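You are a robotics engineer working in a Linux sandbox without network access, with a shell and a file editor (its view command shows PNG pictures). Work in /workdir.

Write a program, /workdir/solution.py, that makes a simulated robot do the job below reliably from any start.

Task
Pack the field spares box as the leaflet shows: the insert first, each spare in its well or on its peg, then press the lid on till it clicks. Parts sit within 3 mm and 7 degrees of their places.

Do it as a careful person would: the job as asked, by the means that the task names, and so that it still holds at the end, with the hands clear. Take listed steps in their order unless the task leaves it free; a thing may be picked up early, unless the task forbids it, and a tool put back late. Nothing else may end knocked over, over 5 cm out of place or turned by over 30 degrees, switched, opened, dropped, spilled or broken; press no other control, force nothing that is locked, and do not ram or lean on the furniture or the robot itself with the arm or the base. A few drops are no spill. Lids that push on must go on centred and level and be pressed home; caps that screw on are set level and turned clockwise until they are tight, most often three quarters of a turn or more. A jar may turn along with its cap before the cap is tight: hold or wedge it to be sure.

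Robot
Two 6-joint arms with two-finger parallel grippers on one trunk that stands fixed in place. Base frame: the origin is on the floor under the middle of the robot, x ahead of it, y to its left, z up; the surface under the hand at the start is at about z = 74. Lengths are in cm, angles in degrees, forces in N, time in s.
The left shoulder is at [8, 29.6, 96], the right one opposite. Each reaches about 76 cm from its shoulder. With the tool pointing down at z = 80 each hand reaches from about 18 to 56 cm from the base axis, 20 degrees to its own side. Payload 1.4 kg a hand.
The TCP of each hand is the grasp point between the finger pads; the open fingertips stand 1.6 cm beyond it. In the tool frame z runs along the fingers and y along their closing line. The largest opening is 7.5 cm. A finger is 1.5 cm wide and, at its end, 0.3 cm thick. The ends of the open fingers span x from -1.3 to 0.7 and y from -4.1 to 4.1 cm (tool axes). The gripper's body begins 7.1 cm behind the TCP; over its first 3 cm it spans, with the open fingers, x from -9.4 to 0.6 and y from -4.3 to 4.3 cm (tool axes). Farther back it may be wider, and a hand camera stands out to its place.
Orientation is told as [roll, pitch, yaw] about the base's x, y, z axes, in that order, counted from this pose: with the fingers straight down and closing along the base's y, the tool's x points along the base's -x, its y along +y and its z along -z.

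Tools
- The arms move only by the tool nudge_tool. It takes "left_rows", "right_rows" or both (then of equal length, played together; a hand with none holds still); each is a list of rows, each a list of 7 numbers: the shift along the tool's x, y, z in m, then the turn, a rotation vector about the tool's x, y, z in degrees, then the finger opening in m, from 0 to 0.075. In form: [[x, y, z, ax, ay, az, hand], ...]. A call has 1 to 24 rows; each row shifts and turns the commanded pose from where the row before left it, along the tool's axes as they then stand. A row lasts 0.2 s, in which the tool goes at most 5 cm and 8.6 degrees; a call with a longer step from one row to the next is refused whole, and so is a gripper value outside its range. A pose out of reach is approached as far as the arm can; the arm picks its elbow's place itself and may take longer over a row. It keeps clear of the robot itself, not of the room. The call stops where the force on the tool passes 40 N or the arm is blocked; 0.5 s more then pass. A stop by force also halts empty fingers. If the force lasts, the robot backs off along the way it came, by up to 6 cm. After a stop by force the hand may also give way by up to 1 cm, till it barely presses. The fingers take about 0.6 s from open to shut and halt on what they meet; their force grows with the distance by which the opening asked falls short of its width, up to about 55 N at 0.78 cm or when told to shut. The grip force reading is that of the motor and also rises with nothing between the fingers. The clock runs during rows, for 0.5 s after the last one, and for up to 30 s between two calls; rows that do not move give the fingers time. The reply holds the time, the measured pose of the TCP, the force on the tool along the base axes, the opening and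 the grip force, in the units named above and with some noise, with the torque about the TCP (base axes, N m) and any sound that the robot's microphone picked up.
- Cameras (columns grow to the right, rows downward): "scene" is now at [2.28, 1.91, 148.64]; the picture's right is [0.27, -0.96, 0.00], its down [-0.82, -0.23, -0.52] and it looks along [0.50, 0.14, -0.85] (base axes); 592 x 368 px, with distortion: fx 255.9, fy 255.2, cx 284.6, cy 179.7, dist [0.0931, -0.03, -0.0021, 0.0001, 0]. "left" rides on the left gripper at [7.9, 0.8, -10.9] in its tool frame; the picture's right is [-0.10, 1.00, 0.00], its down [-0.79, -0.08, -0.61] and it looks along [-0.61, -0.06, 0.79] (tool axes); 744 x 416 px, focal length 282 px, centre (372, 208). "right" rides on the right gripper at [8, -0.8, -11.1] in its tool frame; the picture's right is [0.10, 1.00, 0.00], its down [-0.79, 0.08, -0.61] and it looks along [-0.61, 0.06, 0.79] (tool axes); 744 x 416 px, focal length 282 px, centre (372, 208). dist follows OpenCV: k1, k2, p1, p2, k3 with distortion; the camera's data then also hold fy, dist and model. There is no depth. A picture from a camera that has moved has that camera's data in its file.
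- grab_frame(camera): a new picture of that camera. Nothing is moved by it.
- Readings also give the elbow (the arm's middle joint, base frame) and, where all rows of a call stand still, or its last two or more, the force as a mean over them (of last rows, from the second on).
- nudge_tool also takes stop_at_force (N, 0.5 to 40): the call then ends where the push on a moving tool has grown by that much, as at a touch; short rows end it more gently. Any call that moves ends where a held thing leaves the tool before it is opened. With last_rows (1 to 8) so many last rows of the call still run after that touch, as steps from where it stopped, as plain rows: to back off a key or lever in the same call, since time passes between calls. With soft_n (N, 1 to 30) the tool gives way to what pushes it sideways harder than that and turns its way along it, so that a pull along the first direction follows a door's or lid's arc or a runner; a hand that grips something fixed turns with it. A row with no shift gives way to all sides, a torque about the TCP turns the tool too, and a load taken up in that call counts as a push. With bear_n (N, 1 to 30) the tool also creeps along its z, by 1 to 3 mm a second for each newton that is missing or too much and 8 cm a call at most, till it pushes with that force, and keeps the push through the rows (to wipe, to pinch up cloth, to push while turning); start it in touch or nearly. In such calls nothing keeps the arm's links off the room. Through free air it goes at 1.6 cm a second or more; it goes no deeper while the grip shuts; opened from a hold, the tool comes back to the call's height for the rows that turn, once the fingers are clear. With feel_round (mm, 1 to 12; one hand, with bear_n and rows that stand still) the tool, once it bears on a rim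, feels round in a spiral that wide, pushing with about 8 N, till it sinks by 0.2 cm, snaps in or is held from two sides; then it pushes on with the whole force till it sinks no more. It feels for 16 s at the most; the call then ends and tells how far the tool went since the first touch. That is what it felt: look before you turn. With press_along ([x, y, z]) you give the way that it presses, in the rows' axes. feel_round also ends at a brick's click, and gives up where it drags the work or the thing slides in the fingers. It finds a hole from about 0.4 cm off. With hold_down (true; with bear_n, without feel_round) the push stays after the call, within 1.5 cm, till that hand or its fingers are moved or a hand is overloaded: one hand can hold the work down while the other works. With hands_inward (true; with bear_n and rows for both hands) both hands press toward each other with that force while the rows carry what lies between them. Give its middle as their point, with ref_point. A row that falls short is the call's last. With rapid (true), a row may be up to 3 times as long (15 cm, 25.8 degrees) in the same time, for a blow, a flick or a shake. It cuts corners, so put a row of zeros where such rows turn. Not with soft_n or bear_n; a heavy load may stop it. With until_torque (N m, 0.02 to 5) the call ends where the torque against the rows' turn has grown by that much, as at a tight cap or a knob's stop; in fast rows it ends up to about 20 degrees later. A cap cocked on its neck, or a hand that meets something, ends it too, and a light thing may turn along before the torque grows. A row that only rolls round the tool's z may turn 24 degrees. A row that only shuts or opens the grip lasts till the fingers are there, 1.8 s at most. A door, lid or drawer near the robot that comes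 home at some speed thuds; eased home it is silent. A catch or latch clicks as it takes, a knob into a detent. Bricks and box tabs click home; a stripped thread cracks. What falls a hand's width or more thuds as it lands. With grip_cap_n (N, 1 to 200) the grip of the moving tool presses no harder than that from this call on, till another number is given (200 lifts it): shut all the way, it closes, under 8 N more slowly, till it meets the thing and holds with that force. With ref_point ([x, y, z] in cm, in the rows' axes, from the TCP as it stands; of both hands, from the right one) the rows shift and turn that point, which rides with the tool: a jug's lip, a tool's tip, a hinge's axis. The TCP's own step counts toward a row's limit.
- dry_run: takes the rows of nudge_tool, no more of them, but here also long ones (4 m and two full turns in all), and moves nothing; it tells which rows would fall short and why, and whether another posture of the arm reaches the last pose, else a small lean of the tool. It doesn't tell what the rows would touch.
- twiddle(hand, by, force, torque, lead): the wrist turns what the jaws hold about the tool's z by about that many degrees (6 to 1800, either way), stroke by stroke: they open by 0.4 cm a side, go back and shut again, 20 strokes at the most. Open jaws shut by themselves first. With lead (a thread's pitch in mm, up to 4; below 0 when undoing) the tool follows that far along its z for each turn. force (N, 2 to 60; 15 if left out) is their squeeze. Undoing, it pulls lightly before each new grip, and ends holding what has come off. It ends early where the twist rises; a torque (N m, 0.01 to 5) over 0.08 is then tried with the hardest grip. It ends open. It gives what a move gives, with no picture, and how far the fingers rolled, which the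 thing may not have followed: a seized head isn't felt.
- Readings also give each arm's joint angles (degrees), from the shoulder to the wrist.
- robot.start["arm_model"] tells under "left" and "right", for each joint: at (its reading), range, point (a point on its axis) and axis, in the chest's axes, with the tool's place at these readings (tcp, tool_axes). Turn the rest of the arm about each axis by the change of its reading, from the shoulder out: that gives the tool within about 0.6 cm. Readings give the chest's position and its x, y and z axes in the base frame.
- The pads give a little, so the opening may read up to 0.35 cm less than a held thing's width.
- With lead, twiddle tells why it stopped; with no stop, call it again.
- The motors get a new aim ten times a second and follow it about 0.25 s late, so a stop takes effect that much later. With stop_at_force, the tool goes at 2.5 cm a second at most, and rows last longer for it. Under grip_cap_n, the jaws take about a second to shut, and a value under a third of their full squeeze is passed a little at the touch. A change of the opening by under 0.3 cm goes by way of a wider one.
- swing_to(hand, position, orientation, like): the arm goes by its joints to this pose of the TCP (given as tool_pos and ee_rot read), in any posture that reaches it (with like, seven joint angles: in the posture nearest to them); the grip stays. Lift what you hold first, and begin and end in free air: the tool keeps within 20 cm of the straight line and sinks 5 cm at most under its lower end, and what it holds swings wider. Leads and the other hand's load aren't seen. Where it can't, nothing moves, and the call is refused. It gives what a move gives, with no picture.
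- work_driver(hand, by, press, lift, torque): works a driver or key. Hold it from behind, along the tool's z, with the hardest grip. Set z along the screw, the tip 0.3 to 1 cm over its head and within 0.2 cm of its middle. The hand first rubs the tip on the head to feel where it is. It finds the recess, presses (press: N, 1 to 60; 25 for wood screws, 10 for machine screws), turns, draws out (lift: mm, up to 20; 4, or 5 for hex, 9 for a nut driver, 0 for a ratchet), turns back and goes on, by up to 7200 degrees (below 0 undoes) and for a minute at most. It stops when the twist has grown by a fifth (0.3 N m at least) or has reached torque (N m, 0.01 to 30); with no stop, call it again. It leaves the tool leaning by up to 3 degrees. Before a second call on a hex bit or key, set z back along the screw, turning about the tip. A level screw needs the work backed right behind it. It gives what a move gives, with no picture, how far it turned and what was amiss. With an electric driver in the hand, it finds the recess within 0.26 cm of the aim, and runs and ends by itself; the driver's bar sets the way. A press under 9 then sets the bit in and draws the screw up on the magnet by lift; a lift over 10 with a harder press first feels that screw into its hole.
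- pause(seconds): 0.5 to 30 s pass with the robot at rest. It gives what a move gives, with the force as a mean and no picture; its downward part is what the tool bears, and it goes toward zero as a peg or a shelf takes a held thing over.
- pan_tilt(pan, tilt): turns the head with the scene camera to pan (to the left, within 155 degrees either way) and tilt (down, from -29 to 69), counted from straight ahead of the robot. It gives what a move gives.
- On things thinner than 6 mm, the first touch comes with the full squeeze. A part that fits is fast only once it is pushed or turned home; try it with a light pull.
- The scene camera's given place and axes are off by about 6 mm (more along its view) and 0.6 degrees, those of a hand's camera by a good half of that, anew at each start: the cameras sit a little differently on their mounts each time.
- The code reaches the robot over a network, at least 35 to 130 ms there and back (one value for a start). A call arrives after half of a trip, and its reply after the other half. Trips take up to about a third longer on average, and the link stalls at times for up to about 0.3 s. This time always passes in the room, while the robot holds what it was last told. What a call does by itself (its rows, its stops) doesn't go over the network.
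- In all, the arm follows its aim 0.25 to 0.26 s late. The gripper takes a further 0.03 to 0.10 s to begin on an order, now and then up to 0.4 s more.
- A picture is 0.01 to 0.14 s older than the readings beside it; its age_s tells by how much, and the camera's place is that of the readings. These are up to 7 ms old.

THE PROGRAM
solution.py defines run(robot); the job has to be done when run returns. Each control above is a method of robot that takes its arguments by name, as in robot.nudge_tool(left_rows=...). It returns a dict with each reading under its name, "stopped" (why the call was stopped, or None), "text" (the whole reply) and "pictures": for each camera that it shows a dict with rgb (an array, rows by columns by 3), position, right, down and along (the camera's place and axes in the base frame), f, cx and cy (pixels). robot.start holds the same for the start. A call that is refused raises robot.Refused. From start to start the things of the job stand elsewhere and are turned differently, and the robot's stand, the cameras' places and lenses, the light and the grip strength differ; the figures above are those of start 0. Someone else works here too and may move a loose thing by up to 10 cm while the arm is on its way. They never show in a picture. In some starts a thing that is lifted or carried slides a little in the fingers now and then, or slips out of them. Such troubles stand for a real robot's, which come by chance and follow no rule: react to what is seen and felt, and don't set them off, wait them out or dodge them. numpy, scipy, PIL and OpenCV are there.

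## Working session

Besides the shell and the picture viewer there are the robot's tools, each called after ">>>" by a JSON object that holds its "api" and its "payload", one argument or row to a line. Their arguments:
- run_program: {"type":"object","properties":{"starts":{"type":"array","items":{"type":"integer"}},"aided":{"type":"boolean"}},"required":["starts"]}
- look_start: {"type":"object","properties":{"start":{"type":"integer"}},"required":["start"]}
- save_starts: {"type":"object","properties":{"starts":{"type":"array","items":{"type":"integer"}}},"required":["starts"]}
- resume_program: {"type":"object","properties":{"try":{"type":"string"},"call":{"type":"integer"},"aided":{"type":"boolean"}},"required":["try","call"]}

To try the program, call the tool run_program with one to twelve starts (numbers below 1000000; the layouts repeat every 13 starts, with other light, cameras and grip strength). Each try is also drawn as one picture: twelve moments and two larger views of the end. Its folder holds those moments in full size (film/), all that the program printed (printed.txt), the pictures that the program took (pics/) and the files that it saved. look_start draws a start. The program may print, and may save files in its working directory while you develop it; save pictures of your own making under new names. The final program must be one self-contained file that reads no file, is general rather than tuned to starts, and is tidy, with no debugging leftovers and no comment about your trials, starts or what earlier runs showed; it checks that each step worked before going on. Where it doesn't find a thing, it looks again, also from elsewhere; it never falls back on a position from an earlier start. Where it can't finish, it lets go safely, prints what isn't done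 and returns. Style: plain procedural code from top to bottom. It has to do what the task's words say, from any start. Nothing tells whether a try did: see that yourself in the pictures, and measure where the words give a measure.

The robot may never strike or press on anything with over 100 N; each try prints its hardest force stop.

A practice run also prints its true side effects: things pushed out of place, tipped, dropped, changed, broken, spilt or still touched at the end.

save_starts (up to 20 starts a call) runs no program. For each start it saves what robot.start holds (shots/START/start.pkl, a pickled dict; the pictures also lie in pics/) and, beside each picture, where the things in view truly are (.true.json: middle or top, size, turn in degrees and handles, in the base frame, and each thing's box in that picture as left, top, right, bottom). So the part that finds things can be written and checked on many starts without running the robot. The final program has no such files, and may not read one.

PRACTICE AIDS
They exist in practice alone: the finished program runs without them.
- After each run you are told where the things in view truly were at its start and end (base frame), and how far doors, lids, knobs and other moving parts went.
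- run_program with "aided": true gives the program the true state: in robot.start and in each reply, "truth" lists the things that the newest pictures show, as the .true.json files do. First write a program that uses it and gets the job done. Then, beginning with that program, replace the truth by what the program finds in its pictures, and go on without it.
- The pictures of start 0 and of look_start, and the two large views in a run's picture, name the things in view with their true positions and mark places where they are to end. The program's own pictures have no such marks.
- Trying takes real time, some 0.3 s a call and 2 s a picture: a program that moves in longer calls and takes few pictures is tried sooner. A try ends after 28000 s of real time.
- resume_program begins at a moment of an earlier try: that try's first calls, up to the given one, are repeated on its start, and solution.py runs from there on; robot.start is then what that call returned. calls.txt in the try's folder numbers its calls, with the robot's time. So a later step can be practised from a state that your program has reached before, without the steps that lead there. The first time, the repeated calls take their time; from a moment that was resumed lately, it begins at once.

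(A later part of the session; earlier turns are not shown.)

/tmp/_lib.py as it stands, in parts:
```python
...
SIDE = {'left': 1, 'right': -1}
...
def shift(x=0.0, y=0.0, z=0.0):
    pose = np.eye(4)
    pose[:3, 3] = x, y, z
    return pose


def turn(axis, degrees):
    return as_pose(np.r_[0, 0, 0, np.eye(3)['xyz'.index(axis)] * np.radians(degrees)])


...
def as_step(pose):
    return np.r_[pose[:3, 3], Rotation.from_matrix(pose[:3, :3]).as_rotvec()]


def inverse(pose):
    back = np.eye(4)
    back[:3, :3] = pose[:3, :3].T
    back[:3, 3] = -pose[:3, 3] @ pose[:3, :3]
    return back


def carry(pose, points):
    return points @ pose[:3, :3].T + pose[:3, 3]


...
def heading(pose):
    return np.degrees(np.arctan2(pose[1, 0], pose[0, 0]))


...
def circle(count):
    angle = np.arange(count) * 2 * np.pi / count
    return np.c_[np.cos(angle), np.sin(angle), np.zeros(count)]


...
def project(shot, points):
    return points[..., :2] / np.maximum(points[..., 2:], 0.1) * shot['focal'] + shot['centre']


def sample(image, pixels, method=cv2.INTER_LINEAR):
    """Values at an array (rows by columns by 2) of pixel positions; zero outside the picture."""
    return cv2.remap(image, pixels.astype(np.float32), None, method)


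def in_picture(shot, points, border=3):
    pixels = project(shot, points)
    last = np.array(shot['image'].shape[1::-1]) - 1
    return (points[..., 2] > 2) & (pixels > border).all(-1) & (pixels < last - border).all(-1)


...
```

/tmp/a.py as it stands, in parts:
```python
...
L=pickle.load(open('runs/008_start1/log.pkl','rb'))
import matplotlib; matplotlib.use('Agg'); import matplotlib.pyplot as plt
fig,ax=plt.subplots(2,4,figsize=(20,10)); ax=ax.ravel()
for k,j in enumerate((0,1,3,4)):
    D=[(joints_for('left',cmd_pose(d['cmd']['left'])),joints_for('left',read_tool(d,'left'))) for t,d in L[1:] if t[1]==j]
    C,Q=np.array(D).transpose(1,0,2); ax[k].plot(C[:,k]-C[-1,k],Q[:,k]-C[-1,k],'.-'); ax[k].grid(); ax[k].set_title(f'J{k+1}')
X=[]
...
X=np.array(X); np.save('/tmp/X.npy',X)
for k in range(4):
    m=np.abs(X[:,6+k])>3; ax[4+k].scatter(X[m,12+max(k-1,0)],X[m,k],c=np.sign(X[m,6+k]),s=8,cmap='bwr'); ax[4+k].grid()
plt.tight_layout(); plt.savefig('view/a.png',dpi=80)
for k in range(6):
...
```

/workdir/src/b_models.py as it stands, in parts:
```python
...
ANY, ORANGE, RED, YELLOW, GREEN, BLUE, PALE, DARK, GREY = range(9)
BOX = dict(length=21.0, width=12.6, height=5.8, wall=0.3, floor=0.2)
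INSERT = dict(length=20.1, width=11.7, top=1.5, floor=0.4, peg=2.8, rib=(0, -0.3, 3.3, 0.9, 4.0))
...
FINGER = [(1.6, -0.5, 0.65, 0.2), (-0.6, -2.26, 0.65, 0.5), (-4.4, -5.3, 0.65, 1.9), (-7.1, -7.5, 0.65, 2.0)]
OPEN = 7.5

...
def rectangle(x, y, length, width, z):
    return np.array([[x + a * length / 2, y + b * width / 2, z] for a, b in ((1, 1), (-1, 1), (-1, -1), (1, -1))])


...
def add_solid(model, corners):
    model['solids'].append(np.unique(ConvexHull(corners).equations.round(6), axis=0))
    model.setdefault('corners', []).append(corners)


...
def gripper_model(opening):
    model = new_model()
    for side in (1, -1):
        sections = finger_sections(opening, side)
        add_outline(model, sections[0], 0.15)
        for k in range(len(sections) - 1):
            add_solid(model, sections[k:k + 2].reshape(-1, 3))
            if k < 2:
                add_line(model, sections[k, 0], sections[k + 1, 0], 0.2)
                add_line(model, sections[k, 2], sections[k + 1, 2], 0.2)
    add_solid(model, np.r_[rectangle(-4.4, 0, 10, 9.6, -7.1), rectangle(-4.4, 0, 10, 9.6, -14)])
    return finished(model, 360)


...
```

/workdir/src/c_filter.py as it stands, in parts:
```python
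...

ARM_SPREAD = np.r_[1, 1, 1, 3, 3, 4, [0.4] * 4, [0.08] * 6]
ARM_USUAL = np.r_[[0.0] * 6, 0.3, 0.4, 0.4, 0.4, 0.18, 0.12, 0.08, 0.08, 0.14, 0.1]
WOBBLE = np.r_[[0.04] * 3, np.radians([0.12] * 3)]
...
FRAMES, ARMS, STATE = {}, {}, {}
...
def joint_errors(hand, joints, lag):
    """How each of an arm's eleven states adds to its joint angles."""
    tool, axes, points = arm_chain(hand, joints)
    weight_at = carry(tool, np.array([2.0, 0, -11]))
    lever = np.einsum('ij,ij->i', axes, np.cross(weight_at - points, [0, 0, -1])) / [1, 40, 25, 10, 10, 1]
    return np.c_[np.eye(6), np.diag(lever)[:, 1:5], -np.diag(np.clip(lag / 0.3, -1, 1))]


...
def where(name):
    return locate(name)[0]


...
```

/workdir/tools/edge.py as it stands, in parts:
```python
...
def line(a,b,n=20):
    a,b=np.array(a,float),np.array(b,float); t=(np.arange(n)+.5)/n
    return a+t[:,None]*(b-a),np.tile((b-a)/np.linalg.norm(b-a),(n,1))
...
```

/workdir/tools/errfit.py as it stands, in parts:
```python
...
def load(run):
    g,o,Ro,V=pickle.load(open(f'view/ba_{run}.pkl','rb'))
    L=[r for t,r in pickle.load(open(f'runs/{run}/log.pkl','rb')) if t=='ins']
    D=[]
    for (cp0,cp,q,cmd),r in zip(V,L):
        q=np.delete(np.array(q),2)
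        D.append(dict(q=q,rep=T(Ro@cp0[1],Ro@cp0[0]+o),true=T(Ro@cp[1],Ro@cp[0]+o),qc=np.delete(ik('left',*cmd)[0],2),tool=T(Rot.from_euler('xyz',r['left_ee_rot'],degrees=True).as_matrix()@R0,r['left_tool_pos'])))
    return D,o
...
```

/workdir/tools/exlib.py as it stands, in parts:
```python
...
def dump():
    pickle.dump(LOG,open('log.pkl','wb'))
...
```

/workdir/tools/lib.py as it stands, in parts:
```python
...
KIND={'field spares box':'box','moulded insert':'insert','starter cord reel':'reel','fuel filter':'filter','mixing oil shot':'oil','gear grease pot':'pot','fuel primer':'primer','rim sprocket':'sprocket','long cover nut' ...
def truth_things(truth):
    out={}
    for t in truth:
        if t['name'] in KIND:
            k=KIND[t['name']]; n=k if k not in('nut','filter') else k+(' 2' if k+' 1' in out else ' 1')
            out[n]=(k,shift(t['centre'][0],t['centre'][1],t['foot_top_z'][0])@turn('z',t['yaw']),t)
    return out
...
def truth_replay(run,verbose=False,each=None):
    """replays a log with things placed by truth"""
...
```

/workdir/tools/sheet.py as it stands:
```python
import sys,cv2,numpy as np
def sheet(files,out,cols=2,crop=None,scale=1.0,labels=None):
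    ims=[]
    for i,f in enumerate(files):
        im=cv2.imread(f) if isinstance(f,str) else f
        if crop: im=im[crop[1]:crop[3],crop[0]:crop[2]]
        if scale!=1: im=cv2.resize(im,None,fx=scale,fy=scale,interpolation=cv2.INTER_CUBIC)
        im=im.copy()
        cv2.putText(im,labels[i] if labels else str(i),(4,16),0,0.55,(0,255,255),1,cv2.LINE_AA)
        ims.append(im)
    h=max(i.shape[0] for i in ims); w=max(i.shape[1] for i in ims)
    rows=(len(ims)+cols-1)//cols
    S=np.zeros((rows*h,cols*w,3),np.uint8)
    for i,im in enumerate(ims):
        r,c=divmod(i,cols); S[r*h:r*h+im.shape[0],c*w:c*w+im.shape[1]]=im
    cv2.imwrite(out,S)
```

```bash
cd /workdir; cat >> tools/lib.py <<'E'
def plot(series,title='',size=(480,400),line=True,lim=None):
    w,h=size; im=np.full((h,w,3),255,np.uint8); A=np.vstack([np.c_[x,y] for x,y in series]); A=A[np.isfinite(A).all(1)]
    lo,hi=(A.min(0),A.max(0)) if lim is None else map(np.array,lim); sp=hi-lo+1e-9; lo=lo-.05*sp; sp=sp*1.1
    px=lambda x,y:(int(40+(x-lo[0])/sp[0]*(w-50)),int(h-25-(y-lo[1])/sp[1]*(h-45)))
    for a in (0,1):
        st=10**np.floor(np.log10(sp[a]/4)); st*=[1,1,2,2,5,5,5,5,5,5,5][int(sp[a]/4/st)]
        for v in np.arange(np.ceil(lo[a]/st),(lo[a]+sp[a])/st)*st:
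            p,q=(px(v,lo[1]),px(v,lo[1]+sp[1])) if a==0 else (px(lo[0],v),px(lo[0]+sp[0],v))
            cv2.line(im,p,q,(220,220,220)); cv2.putText(im,f'{v:.4g}',(p[0]-10,h-8) if a==0 else (2,p[1]+4),0,.35,(0,0,0))
    for (x,y),c in zip(series,[(200,0,0),(0,0,220),(0,150,0),(160,0,160),(0,140,200),(0,0,0)]*9):
        P=[px(a,b) for a,b in zip(x,y) if np.isfinite(a+b)]
        for i,p in enumerate(P):
            cv2.circle(im,p,2,c,-1)
            if line and i: cv2.line(im,P[i-1],p,c,1,cv2.LINE_AA)
    cv2.putText(im,title,(60,14),0,.5,(0,0,0)); return im
E
python3 - <<'E'
s=open('/tmp/a.py').read()
s=s.replace("import matplotlib; matplotlib.use('Agg'); import matplotlib.pyplot as plt\nfig,ax=plt.subplots(2,4,figsize=(20,10)); ax=ax.ravel()","ims=[]")
s=s.replace("ax[k].plot(C[:,k]-C[-1,k],Q[:,k]-C[-1,k],'.-'); ax[k].grid(); ax[k].set_title(f'J{k+1}')","ims.append(plot([(C[:,k]-C[-1,k],Q[:,k]-C[-1,k])],f'J{k+1}'))")
s=s.replace("m=np.abs(X[:,6+k])>3; ax[4+k].scatter(X[m,12+max(k-1,0)],X[m,k],c=np.sign(X[m,6+k]),s=8,cmap='bwr'); ax[4+k].grid()","ims.append(plot([(X[m,12+max(k-1,0)],X[m,k]) for m in (X[:,6+k]>3,X[:,6+k]<-3)],line=False))")
s=s.replace("plt.tight_layout(); plt.savefig('view/a.png',dpi=80)","sheet(ims,'view/a.png',4)")
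open('/tmp/a.py','w').write(s)
E
export OMP_NUM_THREADS=1 OPENBLAS_NUM_THREADS=1; python3 /tmp/a.py
```

```text
0 [ 0.06 -0.11  0.45 -0.23] 0.19825820299236313 261
1 [ 0.31 -0.15  0.58  0.59] 0.7189465354235975 283
2 [-2.46  2.26 -0.45  1.1 ] 0.8414546441227904 302
3 [-0.41 -1.28  1.15 -0.85] 1.0150210385212566 244
4 [ 0.07 -0.03  1.08 -0.16] 0.423080836721887 175
5 [0.02 0.04 0.91 0.15] 0.23335494335069207 257
```

View /workdir/view/a.png

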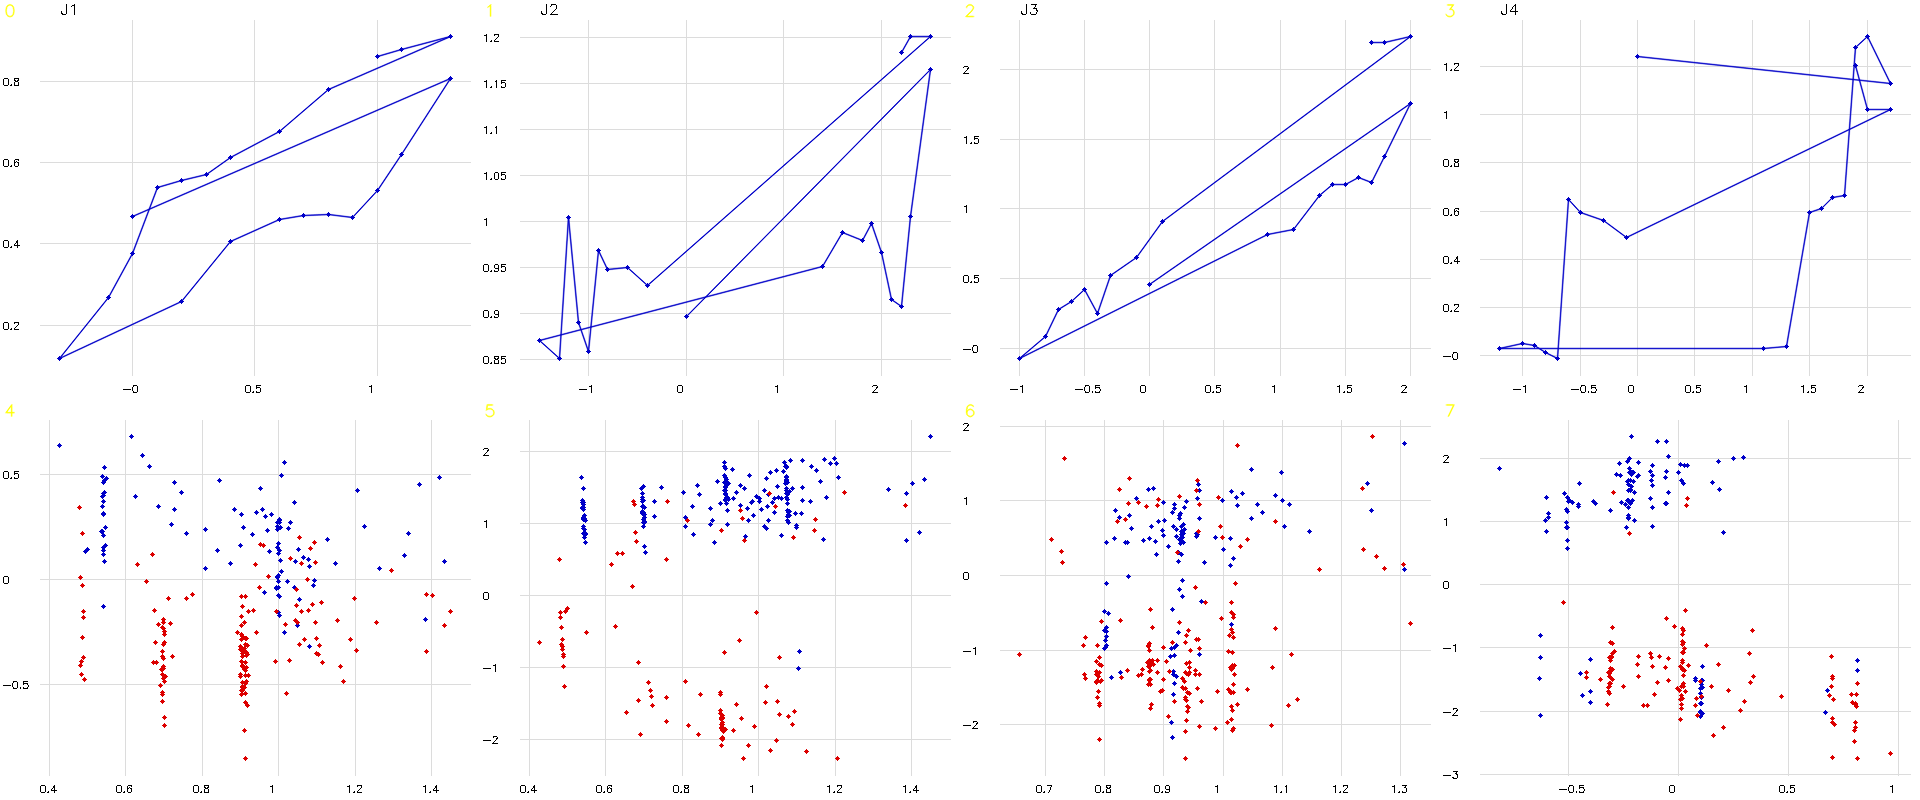

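```bash
cd /workdir; cat > /tmp/a.py <<'E'
exec(open('/workdir/tools/lib.py').read())
ALL={}
for s in range(13):
    run=f'runs/010_start{s}/log.pkl' if s not in(1,5) else f'runs/005_start{s}/log.pkl'
    L=pickle.load(open(run,'rb')); tr=[d for t,d in L if t=='scene'][0]['truth']; TH=truth_things(tr); ALL[s]=tr
    r=lambda T,h: np.hypot(T[0,3]-6,T[1,3]-30*SIDE[h])
    b=TH['box'][1]
    print(s,len(TH),'box',b[:2,3],round(heading(b)),'ins',round(r(TH['insert'][1],'left')),'lid',round(r(TH['lid'][1],'left')),'|',' '.join(f"{n[:3]}:{r(T,'left'):.0f}/{r(T,'right'):.0f}"+('*' if min(r(T,'left'),r(T,'right'))>65 else '') for n,(k,T,t) in sorted(TH.items()) if k not in('box','insert','lid')))
pickle.dump(ALL,open('tools/layouts.pkl','wb'))
E
export OMP_NUM_THREADS=1 OPENBLAS_NUM_THREADS=1; python3 /tmp/a.py; cat start0/pics/000_scene.json | head -c 1500
```

```text
0 12 box [53.  17.5] 85 ins 47 lid 61 | fil:34/59 fil:63/49 nut:39/53 nut:64/37 oil:63/57 pot:72/69* pri:60/38 ree:62/80 spr:53/40
1 12 box [54.1 15.2] 177 ins 47 lid 61 | fil:33/65 fil:58/39 nut:45/37 nut:70/72* oil:71/48 pot:70/60 pri:62/52 ree:40/69 spr:45/47
2 12 box [52.3 19.5] -94 ins 46 lid 59 | fil:35/58 fil:38/61 nut:70/50 nut:76/66* oil:65/38 pot:52/39 pri:36/65 ree:59/79 spr:66/74*
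3 12 box [44.5 17. ] 37 ins 46 lid 59 | fil:71/50 fil:67/54 nut:68/44 nut:72/42 oil:57/45 pot:65/75 pri:81/61 ree:51/34 spr:46/43
4 12 box [41.2 28.8] -161 ins 51 lid 64 | fil:43/60 fil:75/67* nut:38/44 nut:44/47 oil:38/53 pot:56/73 pri:71/72* ree:60/85 spr:64/51
5 12 box [38.7 17.2] 32 ins 46 lid 59 | fil:51/64 fil:58/45 nut:79/64 nut:64/39 oil:58/63 pot:39/42 pri:59/51 ree:68/44 spr:65/72
6 12 box [58.3 22.2] 1 ins 49 lid 62 | fil:54/82 fil:36/64 nut:41/62 nut:41/55 oil:34/59 pot:48/37 pri:48/60 ree:64/41 spr:44/45
7 12 box [54.8 23.3] 163 ins 47 lid 60 | fil:69/74* fil:51/24 nut:44/53 nut:37/55 oil:71/57 pot:68/38 pri:70/67* ree:54/54 spr:51/35
8 12 box [53.   9.2] -88 ins 44 lid 58 | fil:60/76 fil:62/30 nut:50/41 nut:49/44 oil:65/42 pot:67/68* pri:39/48 ree:88/62 spr:56/36
9 12 box [50.  14.4] 4 ins 46 lid 59 | fil:46/72 fil:82/64 nut:41/46 nut:76/69* oil:72/69* pot:58/48 pri:67/41 ree:57/57 spr:47/25
10 12 box [38.2 10.2] 176 ins 45 lid 59 | fil:51/41 fil:62/70 nut:51/70 nut:55/65 oil:79/46 pot:69/50 pri:72/36 ree:56/52 spr:62/65
11 12 box [40.7 14.1] 102 ins 45 lid 59 | fil:69/72* fil:54/70 nut:61/34 nut:56/37 oil:58/65 pot:64/50 pri:79/67* ree:72/43 spr:59/51
12 12 box [54.4 26.1] -89 ins 49 lid 62 | fil:37/68 fil:37/74 nut:46/47 nut:34/56 oil:55/53 pot:58/64 pri:47/52 ree:64/75 spr:73/70*
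{"position": [2.28, 1.91, 148.64], "right": [0.2677, -0.9635, 0.0], "down": [-0.8212, -0.2281, -0.5231], "along": [0.504, 0.14, -0.8523], "f": 255.9, "cx": 284.6, "cy": 179.7, "fy": 255.2, "dist": [0.0931, -0.03, -0.0021, 0.0001, 0], "model": "radial", "age_s": 0.088}
```

View /workdir/start0/pics/000_left.png

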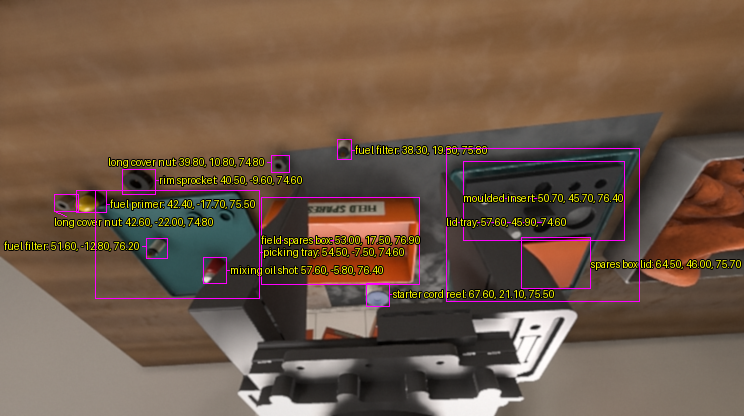

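```bash
cd /workdir; python3 - <<'E'
s=open('src/c_filter.py').read()
s=s.replace('''ARM_USUAL = np.r_[[0.0] * 6, 0.3, 0.4, 0.4, 0.4, 0.18, 0.12, 0.08, 0.08, 0.14, 0.1]''','''ARM_USUAL = np.r_[[0.0] * 6, 0.2, 0.3, 0.35, 0.5, 0.18, 0.07, 0.05, 0.07, 0.13, 0.1]''').replace("[0.4] * 4, [0.08] * 6]","[0.3] * 4, [0.05] * 6]")
s=s.replace("-np.diag(np.clip(lag / 0.3, -1, 1))]","-np.diag(np.r_[np.clip(lag[0] / 0.3, -1, 1), lag[1:]])]")
open('src/c_filter.py','w').write(s)
s=open('src/b_models.py').read()
a=s.index('BOX = dict'); b=s.index('OPEN = 7.5')
s=s[:a]+'''BOX = dict(length=20.95, width=12.55, height=5.75, wall=0.27, floor=0.18)
INSERT = dict(length=20.12, width=11.73, top=1.42, peg=2.72, rib=(0, -0.3, 3.28, 0.88, 3.92))
LID = dict(length=21.0, width=12.65, plug=0.6, top=0.8, handle=(0, 0, 5.75, 1.05, 2.55))
# Each spare's seat in the leaflet's order: kind, x and y on the insert, radius of the well or peg.
SEATS = [
    ('pot', 7.2, 2.8, 1.84), ('oil', -1.8, 3.4, 1.34), ('reel', -7.0, 2.6, 2.14),
    ('primer', -0.4, -3.6, 1.14), ('filter', -8.0, -3.4, 0.78), ('filter', -4.6, -3.4, 0.78),
    ('nut', 4.0, -3.4, 0.39), ('nut', 7.8, -3.4, 0.39), ('sprocket', 2.6, 3.4, 0.72)]
ON_PEG = ('nut', 'sprocket')
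# Turned shapes from the foot up: radius, height, and the colour up to the next point.
PROFILES = {
    'pot': [(1.8, 0, PALE), (1.8, 2.2, GREEN), (1.8, 3.1, GREEN), (0, 3.1, ANY)],
    'oil': [(1.27, 0, RED), (1.27, 2.6, RED), (1.18, 2.85, RED), (0.88, 3.0, PALE), (0.88, 3.92, PALE), (0, 3.92, ANY)],
    'reel': [(2.1, 0, BLUE), (2.1, 0.31, PALE), (2.1, 2.73, BLUE), (2.1, 3.01, BLUE), (0, 3.01, ANY)],
    'primer': [(1.08, 0, DARK), (1.08, 1.27, ANY), (0.99, 1.27, YELLOW), (0.99, 2.25, YELLOW), (0.87, 2.64, YELLOW),
               (0.64, 2.92, YELLOW), (0.29, 3.07, YELLOW), (0, 3.11, ANY)],
    'filter': [(0.74, 0, DARK), (0.74, 0.35, PALE), (0.74, 2.4, DARK), (0.74, 2.86, GREY), (0.23, 2.86, ANY),
               (0.23, 3.63, ANY), (0, 3.63, ANY)],
    'sprocket': [(1.65, 0, DARK), (1.65, 1.24, GREY), (0.75, 1.24, DARK), (0, 1.24, ANY)]}
NUT = dict(flats=1.63, height=1.57, hole=0.42)
# A finger from its tip back: z, its two edges along x, and its thickness.
FINGER = [(1.55, -0.43, 0.72, 0.24), (-1.05, -2.4, 0.72, 0.67), (-4.4, -4.8, 0.72, 2.0), (-7.1, -7.0, 0.72, 2.1)]
'''+s[b:]
s=s.replace("add_solid(model, np.r_[rectangle(-4.4, 0, 10, 9.6, -7.1), rectangle(-4.4, 0, 10, 9.6, -14)])","add_solid(model, np.r_[rectangle(-4.4, 0, 10, 11, -6.6), rectangle(-4.4, 0, 10, 11, -14)])")
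open('src/b_models.py','w').write(s)
E
cat > /tmp/a.py <<'E'
exec(open('/workdir/tools/lib.py').read())
out=[]
def each(i,tag,d,shot,fits):
    rec=dict(cam=shot['camera'],run=run,i=i,things={},med=np.median(shot['image'].reshape(-1,3),0))
    # table colour
    g=np.stack(np.meshgrid(np.arange(24,76,1.5),np.arange(-35,55,1.5),[74.]),-1).reshape(-1,3); P=carry(inverse(where(shot['camera'])),g); m=in_picture(shot,P)
    px=project(shot,P[m]); rec['ground']=sample(shot['image'],px[None])[0]
    for n,f in fits.items():
        if f and f.get('used') and len(f['spots']):
            rec['things'][n]=(FRAMES[n]['kind'],f['colours'],sample(shot['image'],project(shot,carry(f['pose'],f['spots']))[None])[0],np.linalg.norm(f['pose'][:3,3]),f['edge_match'])
    out.append(rec)
for s in sys.argv[2:]:
    run=f'010_start{s}'; truth_replay(run,False,each)
    print(s,*[as_step(shift(-6,-30*SIDE[h],-96)@FRAMES[h+' foot']['pose']@shift(6,30*SIDE[h],96))*[1,1,1,57,57,57] for h in SIDE])
pickle.dump(out,open(f'/tmp/col{sys.argv[1]}.pkl','wb'))
E
export OMP_NUM_THREADS=1 OPENBLAS_NUM_THREADS=1; python3 /tmp/a.py a 0 2 3 4 6 7 & python3 /tmp/a.py b 8 9 10 11 12 14; wait
cat > /tmp/b.py <<'E'
exec(open('/workdir/tools/lib.py').read())
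R=pickle.load(open('/tmp/cola.pkl','rb'))+pickle.load(open('/tmp/colb.pkl','rb'))
from collections import defaultdict
D=defaultdict(list)
for r in R:
    for n,(k,c,rgb,dist,em) in r['things'].items():
        for cc in set(c): D[(k,cc)].append(np.median(rgb[c==cc],0))
    D[('zground',0)].append(np.median(r['ground'],0))
rows=[];rng=np.random.default_rng(0)
for key in sorted(D):
    A=np.array(D[key]); hsv=cv2.cvtColor((A[None]/255).astype(np.float32),cv2.COLOR_RGB2HSV)[0]; h=(hsv[:,0]+60)%360-60
    print(key,len(A),'H',np.percentile(h,[1,10,50,90,99]).round(),'S',np.percentile(hsv[:,1],[1,10,50,90,99]),'V',np.percentile(hsv[:,2],[1,10,50,90,99]))
    sw=cv2.resize(A[np.linspace(0,len(A)-1,100).astype(int)][None,:,::-1].astype(np.uint8),(1400,30),interpolation=cv2.INTER_NEAREST); cv2.putText(sw,f'{key[0]} {key[1]}',(2,20),0,.6,(255,0,255),2); rows.append(sw)
cv2.imwrite('view/a.png',np.vstack(rows))
E
python3 /tmp/b.py
```

```text
8 [ 0.59  0.12  0.11 -0.26 -0.34 -0.01] [ 0.72 -0.01  0.31 -0.08 -0.4  -0.01]
9 [-0.09  0.02  0.14  0.05 -0.11 -0.  ] [-1.4   0.1   0.43  0.05 -0.2   0.03]
10 [-0.89  0.1  -0.02  0.18 -0.36  0.  ] [-0.42  0.38 -0.12 -0.   -0.26  0.01]
11 [-0.71  0.54  0.32 -0.   -0.64  0.02] [ 0.2  -0.11  0.4  -0.09 -0.41  0.01]
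12 [-1.74  0.09  0.1   0.39 -0.72  0.02] [ 0.04 -0.06  0.24 -0.19 -0.26  0.02]
14 [-0.01 -0.29  0.16 -0.08 -0.42 -0.02] [ 0.08  0.05  0.22 -0.14 -0.33  0.  ]
0 [ 0.83  0.41 -0.08  0.11 -0.44 -0.02] [ 0.21  0.01  0.3  -0.03 -0.4   0.01]
2 [-1.61 -0.02 -0.28  0.38 -0.68  0.04] [ 0.31  0.09  0.23 -0.13 -0.44  0.03]
3 [ 0.13  0.12 -0.05  0.08 -0.53  0.02] [ 1.42 -0.18  0.23 -0.35  0.27  0.01]
4 [ 0.39 -0.32  0.15  0.12 -0.53 -0.02] [ 0.74 -0.53  0.26  0.   -0.31 -0.01]
6 [ 0.77 -0.42  0.2  -0.12 -0.38 -0.01] [ 0.29 -0.23  0.45  0.22 -0.42  0.03]
7 [ 0.87  0.46  0.1   0.06 -0.61 -0.  ] [-1.02 -0.28  0.13 -0.27 -0.13  0.01]
('box', np.int64(1)) 123 H [10. 13. 18. 21. 23.] S [0.42 0.63 0.9  0.97 0.99] V [0.52 0.62 0.78 0.96 1.  ]
('filter', np.int64(6)) 163 H [24. 27. 34. 52. 88.] S [0.07 0.16 0.27 0.39 0.44] V [0.32 0.37 0.48 0.6  0.73]
('filter', np.int64(7)) 163 H [ 18.  23.  31.  75. 164.] S [0.06 0.15 0.29 0.47 0.58] V [0.08 0.13 0.21 0.36 0.48]
('filter', np.int64(8)) 166 H [ -0.  21.  32.  48. 155.] S [0.02 0.05 0.17 0.36 0.46] V [0.13 0.2  0.39 0.69 0.79]
('insert', np.int64(7)) 69 H [  5.  20.  64. 181. 227.] S [0.02 0.03 0.09 0.23 0.31] V [0.08 0.1  0.14 0.19 0.27]
('insert', np.int64(8)) 72 H [-34.  11.  42. 224. 258.] S [0.   0.01 0.05 0.13 0.16] V [0.2  0.24 0.38 0.5  0.62]
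('lid', np.int64(1)) 114 H [16. 18. 22. 25. 29.] S [0.48 0.54 0.65 0.81 0.86] V [0.46 0.57 0.95 1.   1.  ]
('lid', np.int64(7)) 113 H [10. 11. 14. 17. 20.] S [0.32 0.49 0.68 0.84 0.91] V [0.11 0.13 0.22 0.33 0.48]
('nut', np.int64(7)) 116 H [ 6. 18. 28. 37. 73.] S [0.02 0.07 0.33 0.7  0.79] V [0.03 0.05 0.11 0.41 0.63]
('nut', np.int64(8)) 119 H [ -9.  22.  31.  46. 148.] S [0.   0.02 0.12 0.3  0.4 ] V [0.19 0.31 0.44 0.93 0.99]
('oil', np.int64(2)) 102 H [ 1.  3.  6. 10. 17.] S [0.48 0.64 0.77 0.85 0.88] V [0.28 0.31 0.42 0.54 0.85]
('oil', np.int64(6)) 101 H [-17.  23.  45. 183. 278.] S [0.   0.   0.03 0.08 0.21] V [0.75 0.89 0.97 1.   1.  ]
('pot', np.int64(4)) 109 H [ 67.  95. 124. 133. 135.] S [0.04 0.15 0.33 0.56 0.6 ] V [0.34 0.5  0.74 0.94 1.  ]
('pot', np.int64(6)) 108 H [ 24.  29.  42. 122. 139.] S [0.07 0.09 0.22 0.36 0.41] V [0.32 0.35 0.42 0.55 0.66]
('primer', np.int64(3)) 95 H [38. 42. 48. 53. 58.] S [0.43 0.53 0.66 0.81 0.91] V [0.51 0.67 0.83 0.94 1.  ]
('primer', np.int64(7)) 93 H [ 23.  27.  33. 101. 161.] S [0.19 0.26 0.55 0.72 0.78] V [0.06 0.08 0.15 0.23 0.45]
('reel', np.int64(5)) 105 H [ -4. 203. 218. 226. 234.] S [0.04 0.09 0.48 0.67 0.71] V [0.39 0.6  0.82 0.99 1.  ]
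('reel', np.int64(6)) 102 H [ 12.  21.  34.  49. 214.] S [0.03 0.1  0.18 0.29 0.41] V [0.32 0.36 0.49 0.65 0.79]
('sprocket', np.int64(7)) 99 H [ 15.  22.  32. 184. 230.] S [0.03 0.11 0.34 0.57 0.68] V [0.01 0.04 0.09 0.22 0.51]
('sprocket', np.int64(8)) 99 H [  5.  27.  43. 205. 253.] S [0.   0.01 0.09 0.21 0.28] V [0.11 0.15 0.36 0.95 0.99]
('zground', 0) 156 H [18. 27. 34. 46. 78.] S [0.16 0.24 0.35 0.45 0.5 ] V [0.28 0.42 0.56 0.68 0.73]
```

View /workdir/view/a.png

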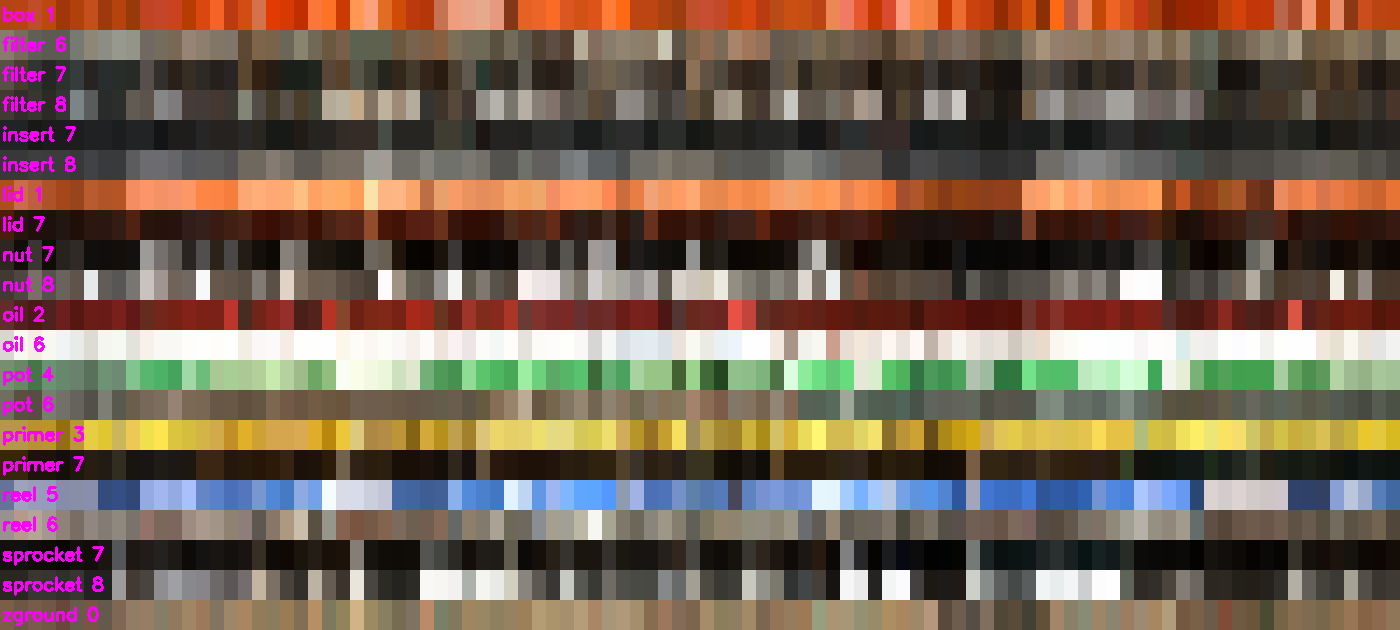

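```bash
cd /workdir; cat >> tools/lib.py <<'E'
def rectify(shot,T,w,h,s=20,cam=None):
    u,v=np.meshgrid(np.arange(-w/2,w/2,1/s),np.arange(h/2,-h/2,-1/s)); P=carry(inverse(where(shot['camera']) if cam is None else cam)@T,np.dstack([u,v,0*u]))
    im=sample(shot['image'],project(shot,P),cv2.INTER_CUBIC).clip(0,255).astype(np.uint8)[:,:,::-1].copy()
    for a in range(-int(w/2),int(w/2)+1):
        for b in range(-int(h/2),int(h/2)+1): cv2.circle(im,(int(round((a+w/2)*s)),int(round((h/2-b)*s))),2 if (a%5==0 and b%5==0) else 0,(0,255,255),-1)
    return im
E
cat > /tmp/a.py <<'E'
exec(open('/workdir/tools/lib.py').read())
ims=[];LAY=pickle.load(open('tools/layouts.pkl','rb'))
for s in range(13): print(s,[(t['name'],t['centre'],t.get('size'),t.get('yaw')) for t in LAY[s] if t['name'] not in KIND and 'size' in t])
def each(i,tag,d,shot,fits):
    for nm,ii in (('picking tray',8),('lid tray',2)):
        t=[t for t in d['truth'] if t['name']==nm]
        if t and i==ii: t=t[0]; ims.append(rectify(shot,shift(*t['centre'][:2],75.2)@turn('z',t['yaw']),32,32,20)); print(t)
for s in (2,6,11): truth_replay(f'010_start{s}',False,each)
sheet(ims,'view/a.png',3)
E
export OMP_NUM_THREADS=1 OPENBLAS_NUM_THREADS=1; python3 /tmp/a.py
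```

```text
0 [('lid tray', [57.6, 45.9, 74.6], [24.0, 29.0, 1.2], -88.0)]
1 [('lid tray', [58.0, 44.5, 74.6], [24.0, 29.0, 1.2], -90.0), ('t-shirt basket', [53.0, 76.2, 77.0], [22.0, 31.2, 6.0], 180.0)]
2 [('lid tray', [56.4, 45.3, 74.6], [24.0, 29.0, 1.2], -86.0)]
3 [('lid tray', [56.9, 44.3, 74.6], [24.0, 29.0, 1.2], -93.0)]
4 [('lid tray', [57.7, 55.1, 74.6], [24.0, 29.0, 1.2], -91.0)]
5 [('lid tray', [57.0, 42.8, 74.6], [24.0, 29.0, 1.2], -94.0), ('t-shirt basket', [53.0, 76.2, 77.0], [22.0, 31.2, 6.0], 180.0)]
6 [('lid tray', [57.0, 51.8, 74.6], [24.0, 29.0, 1.2], -91.0)]
7 [('lid tray', [57.1, 46.4, 74.6], [24.0, 29.0, 1.2], -90.0)]
8 [('cloth basket', [28.5, 80.8, 76.0], [22.0, 28.4, 4.0], -180.0)]
9 [('lid tray', [57.1, 42.5, 74.6], [24.0, 29.0, 1.2], -94.0)]
10 [('cloth basket', [28.5, 80.8, 76.0], [22.0, 28.4, 4.0], -180.0)]
11 [('lid tray', [57.2, 40.2, 74.6], [24.0, 29.0, 1.2], -86.0), ('cloth basket', [28.5, 85.8, 76.0], [22.0, 28.4, 4.0], -180.0)]
12 [('lid tray', [57.4, 51.1, 74.6], [24.0, 29.0, 1.2], -90.0)]
{'name': 'lid tray', 'centre': [56.4, 45.3, 74.6], 'size': [24.0, 29.0, 1.2], 'yaw': -86.0, 'tilt': 0, 'foot_top_z': [74.0, 75.2]}
{'name': 'picking tray', 'centre': [54.5, -7.5, 74.6], 'size': [22.0, 22.0, 1.2], 'yaw': -90.0, 'tilt': 0, 'foot_top_z': [74.0, 75.2]}
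{'name': 'lid tray', 'centre': [57.0, 51.8, 74.6], 'size': [24.0, 29.0, 1.2], 'yaw': -91.0, 'tilt': 0, 'foot_top_z': [74.0, 75.2]}
{'name': 'picking tray', 'centre': [54.5, -2.5, 74.6], 'size': [22.0, 22.0, 1.2], 'yaw': -90.0, 'tilt': 0, 'foot_top_z': [74.0, 75.2]}
{'name': 'lid tray', 'centre': [57.2, 40.2, 74.6], 'size': [24.0, 29.0, 1.2], 'yaw': -86.0, 'tilt': 0, 'foot_top_z': [74.0, 75.2]}
{'name': 'picking tray', 'centre': [54.5, -12.5, 74.6], 'size': [22.0, 22.0, 1.2], 'yaw': -90.0, 'tilt': 0, 'foot_top_z': [74.0, 75.2]}
```

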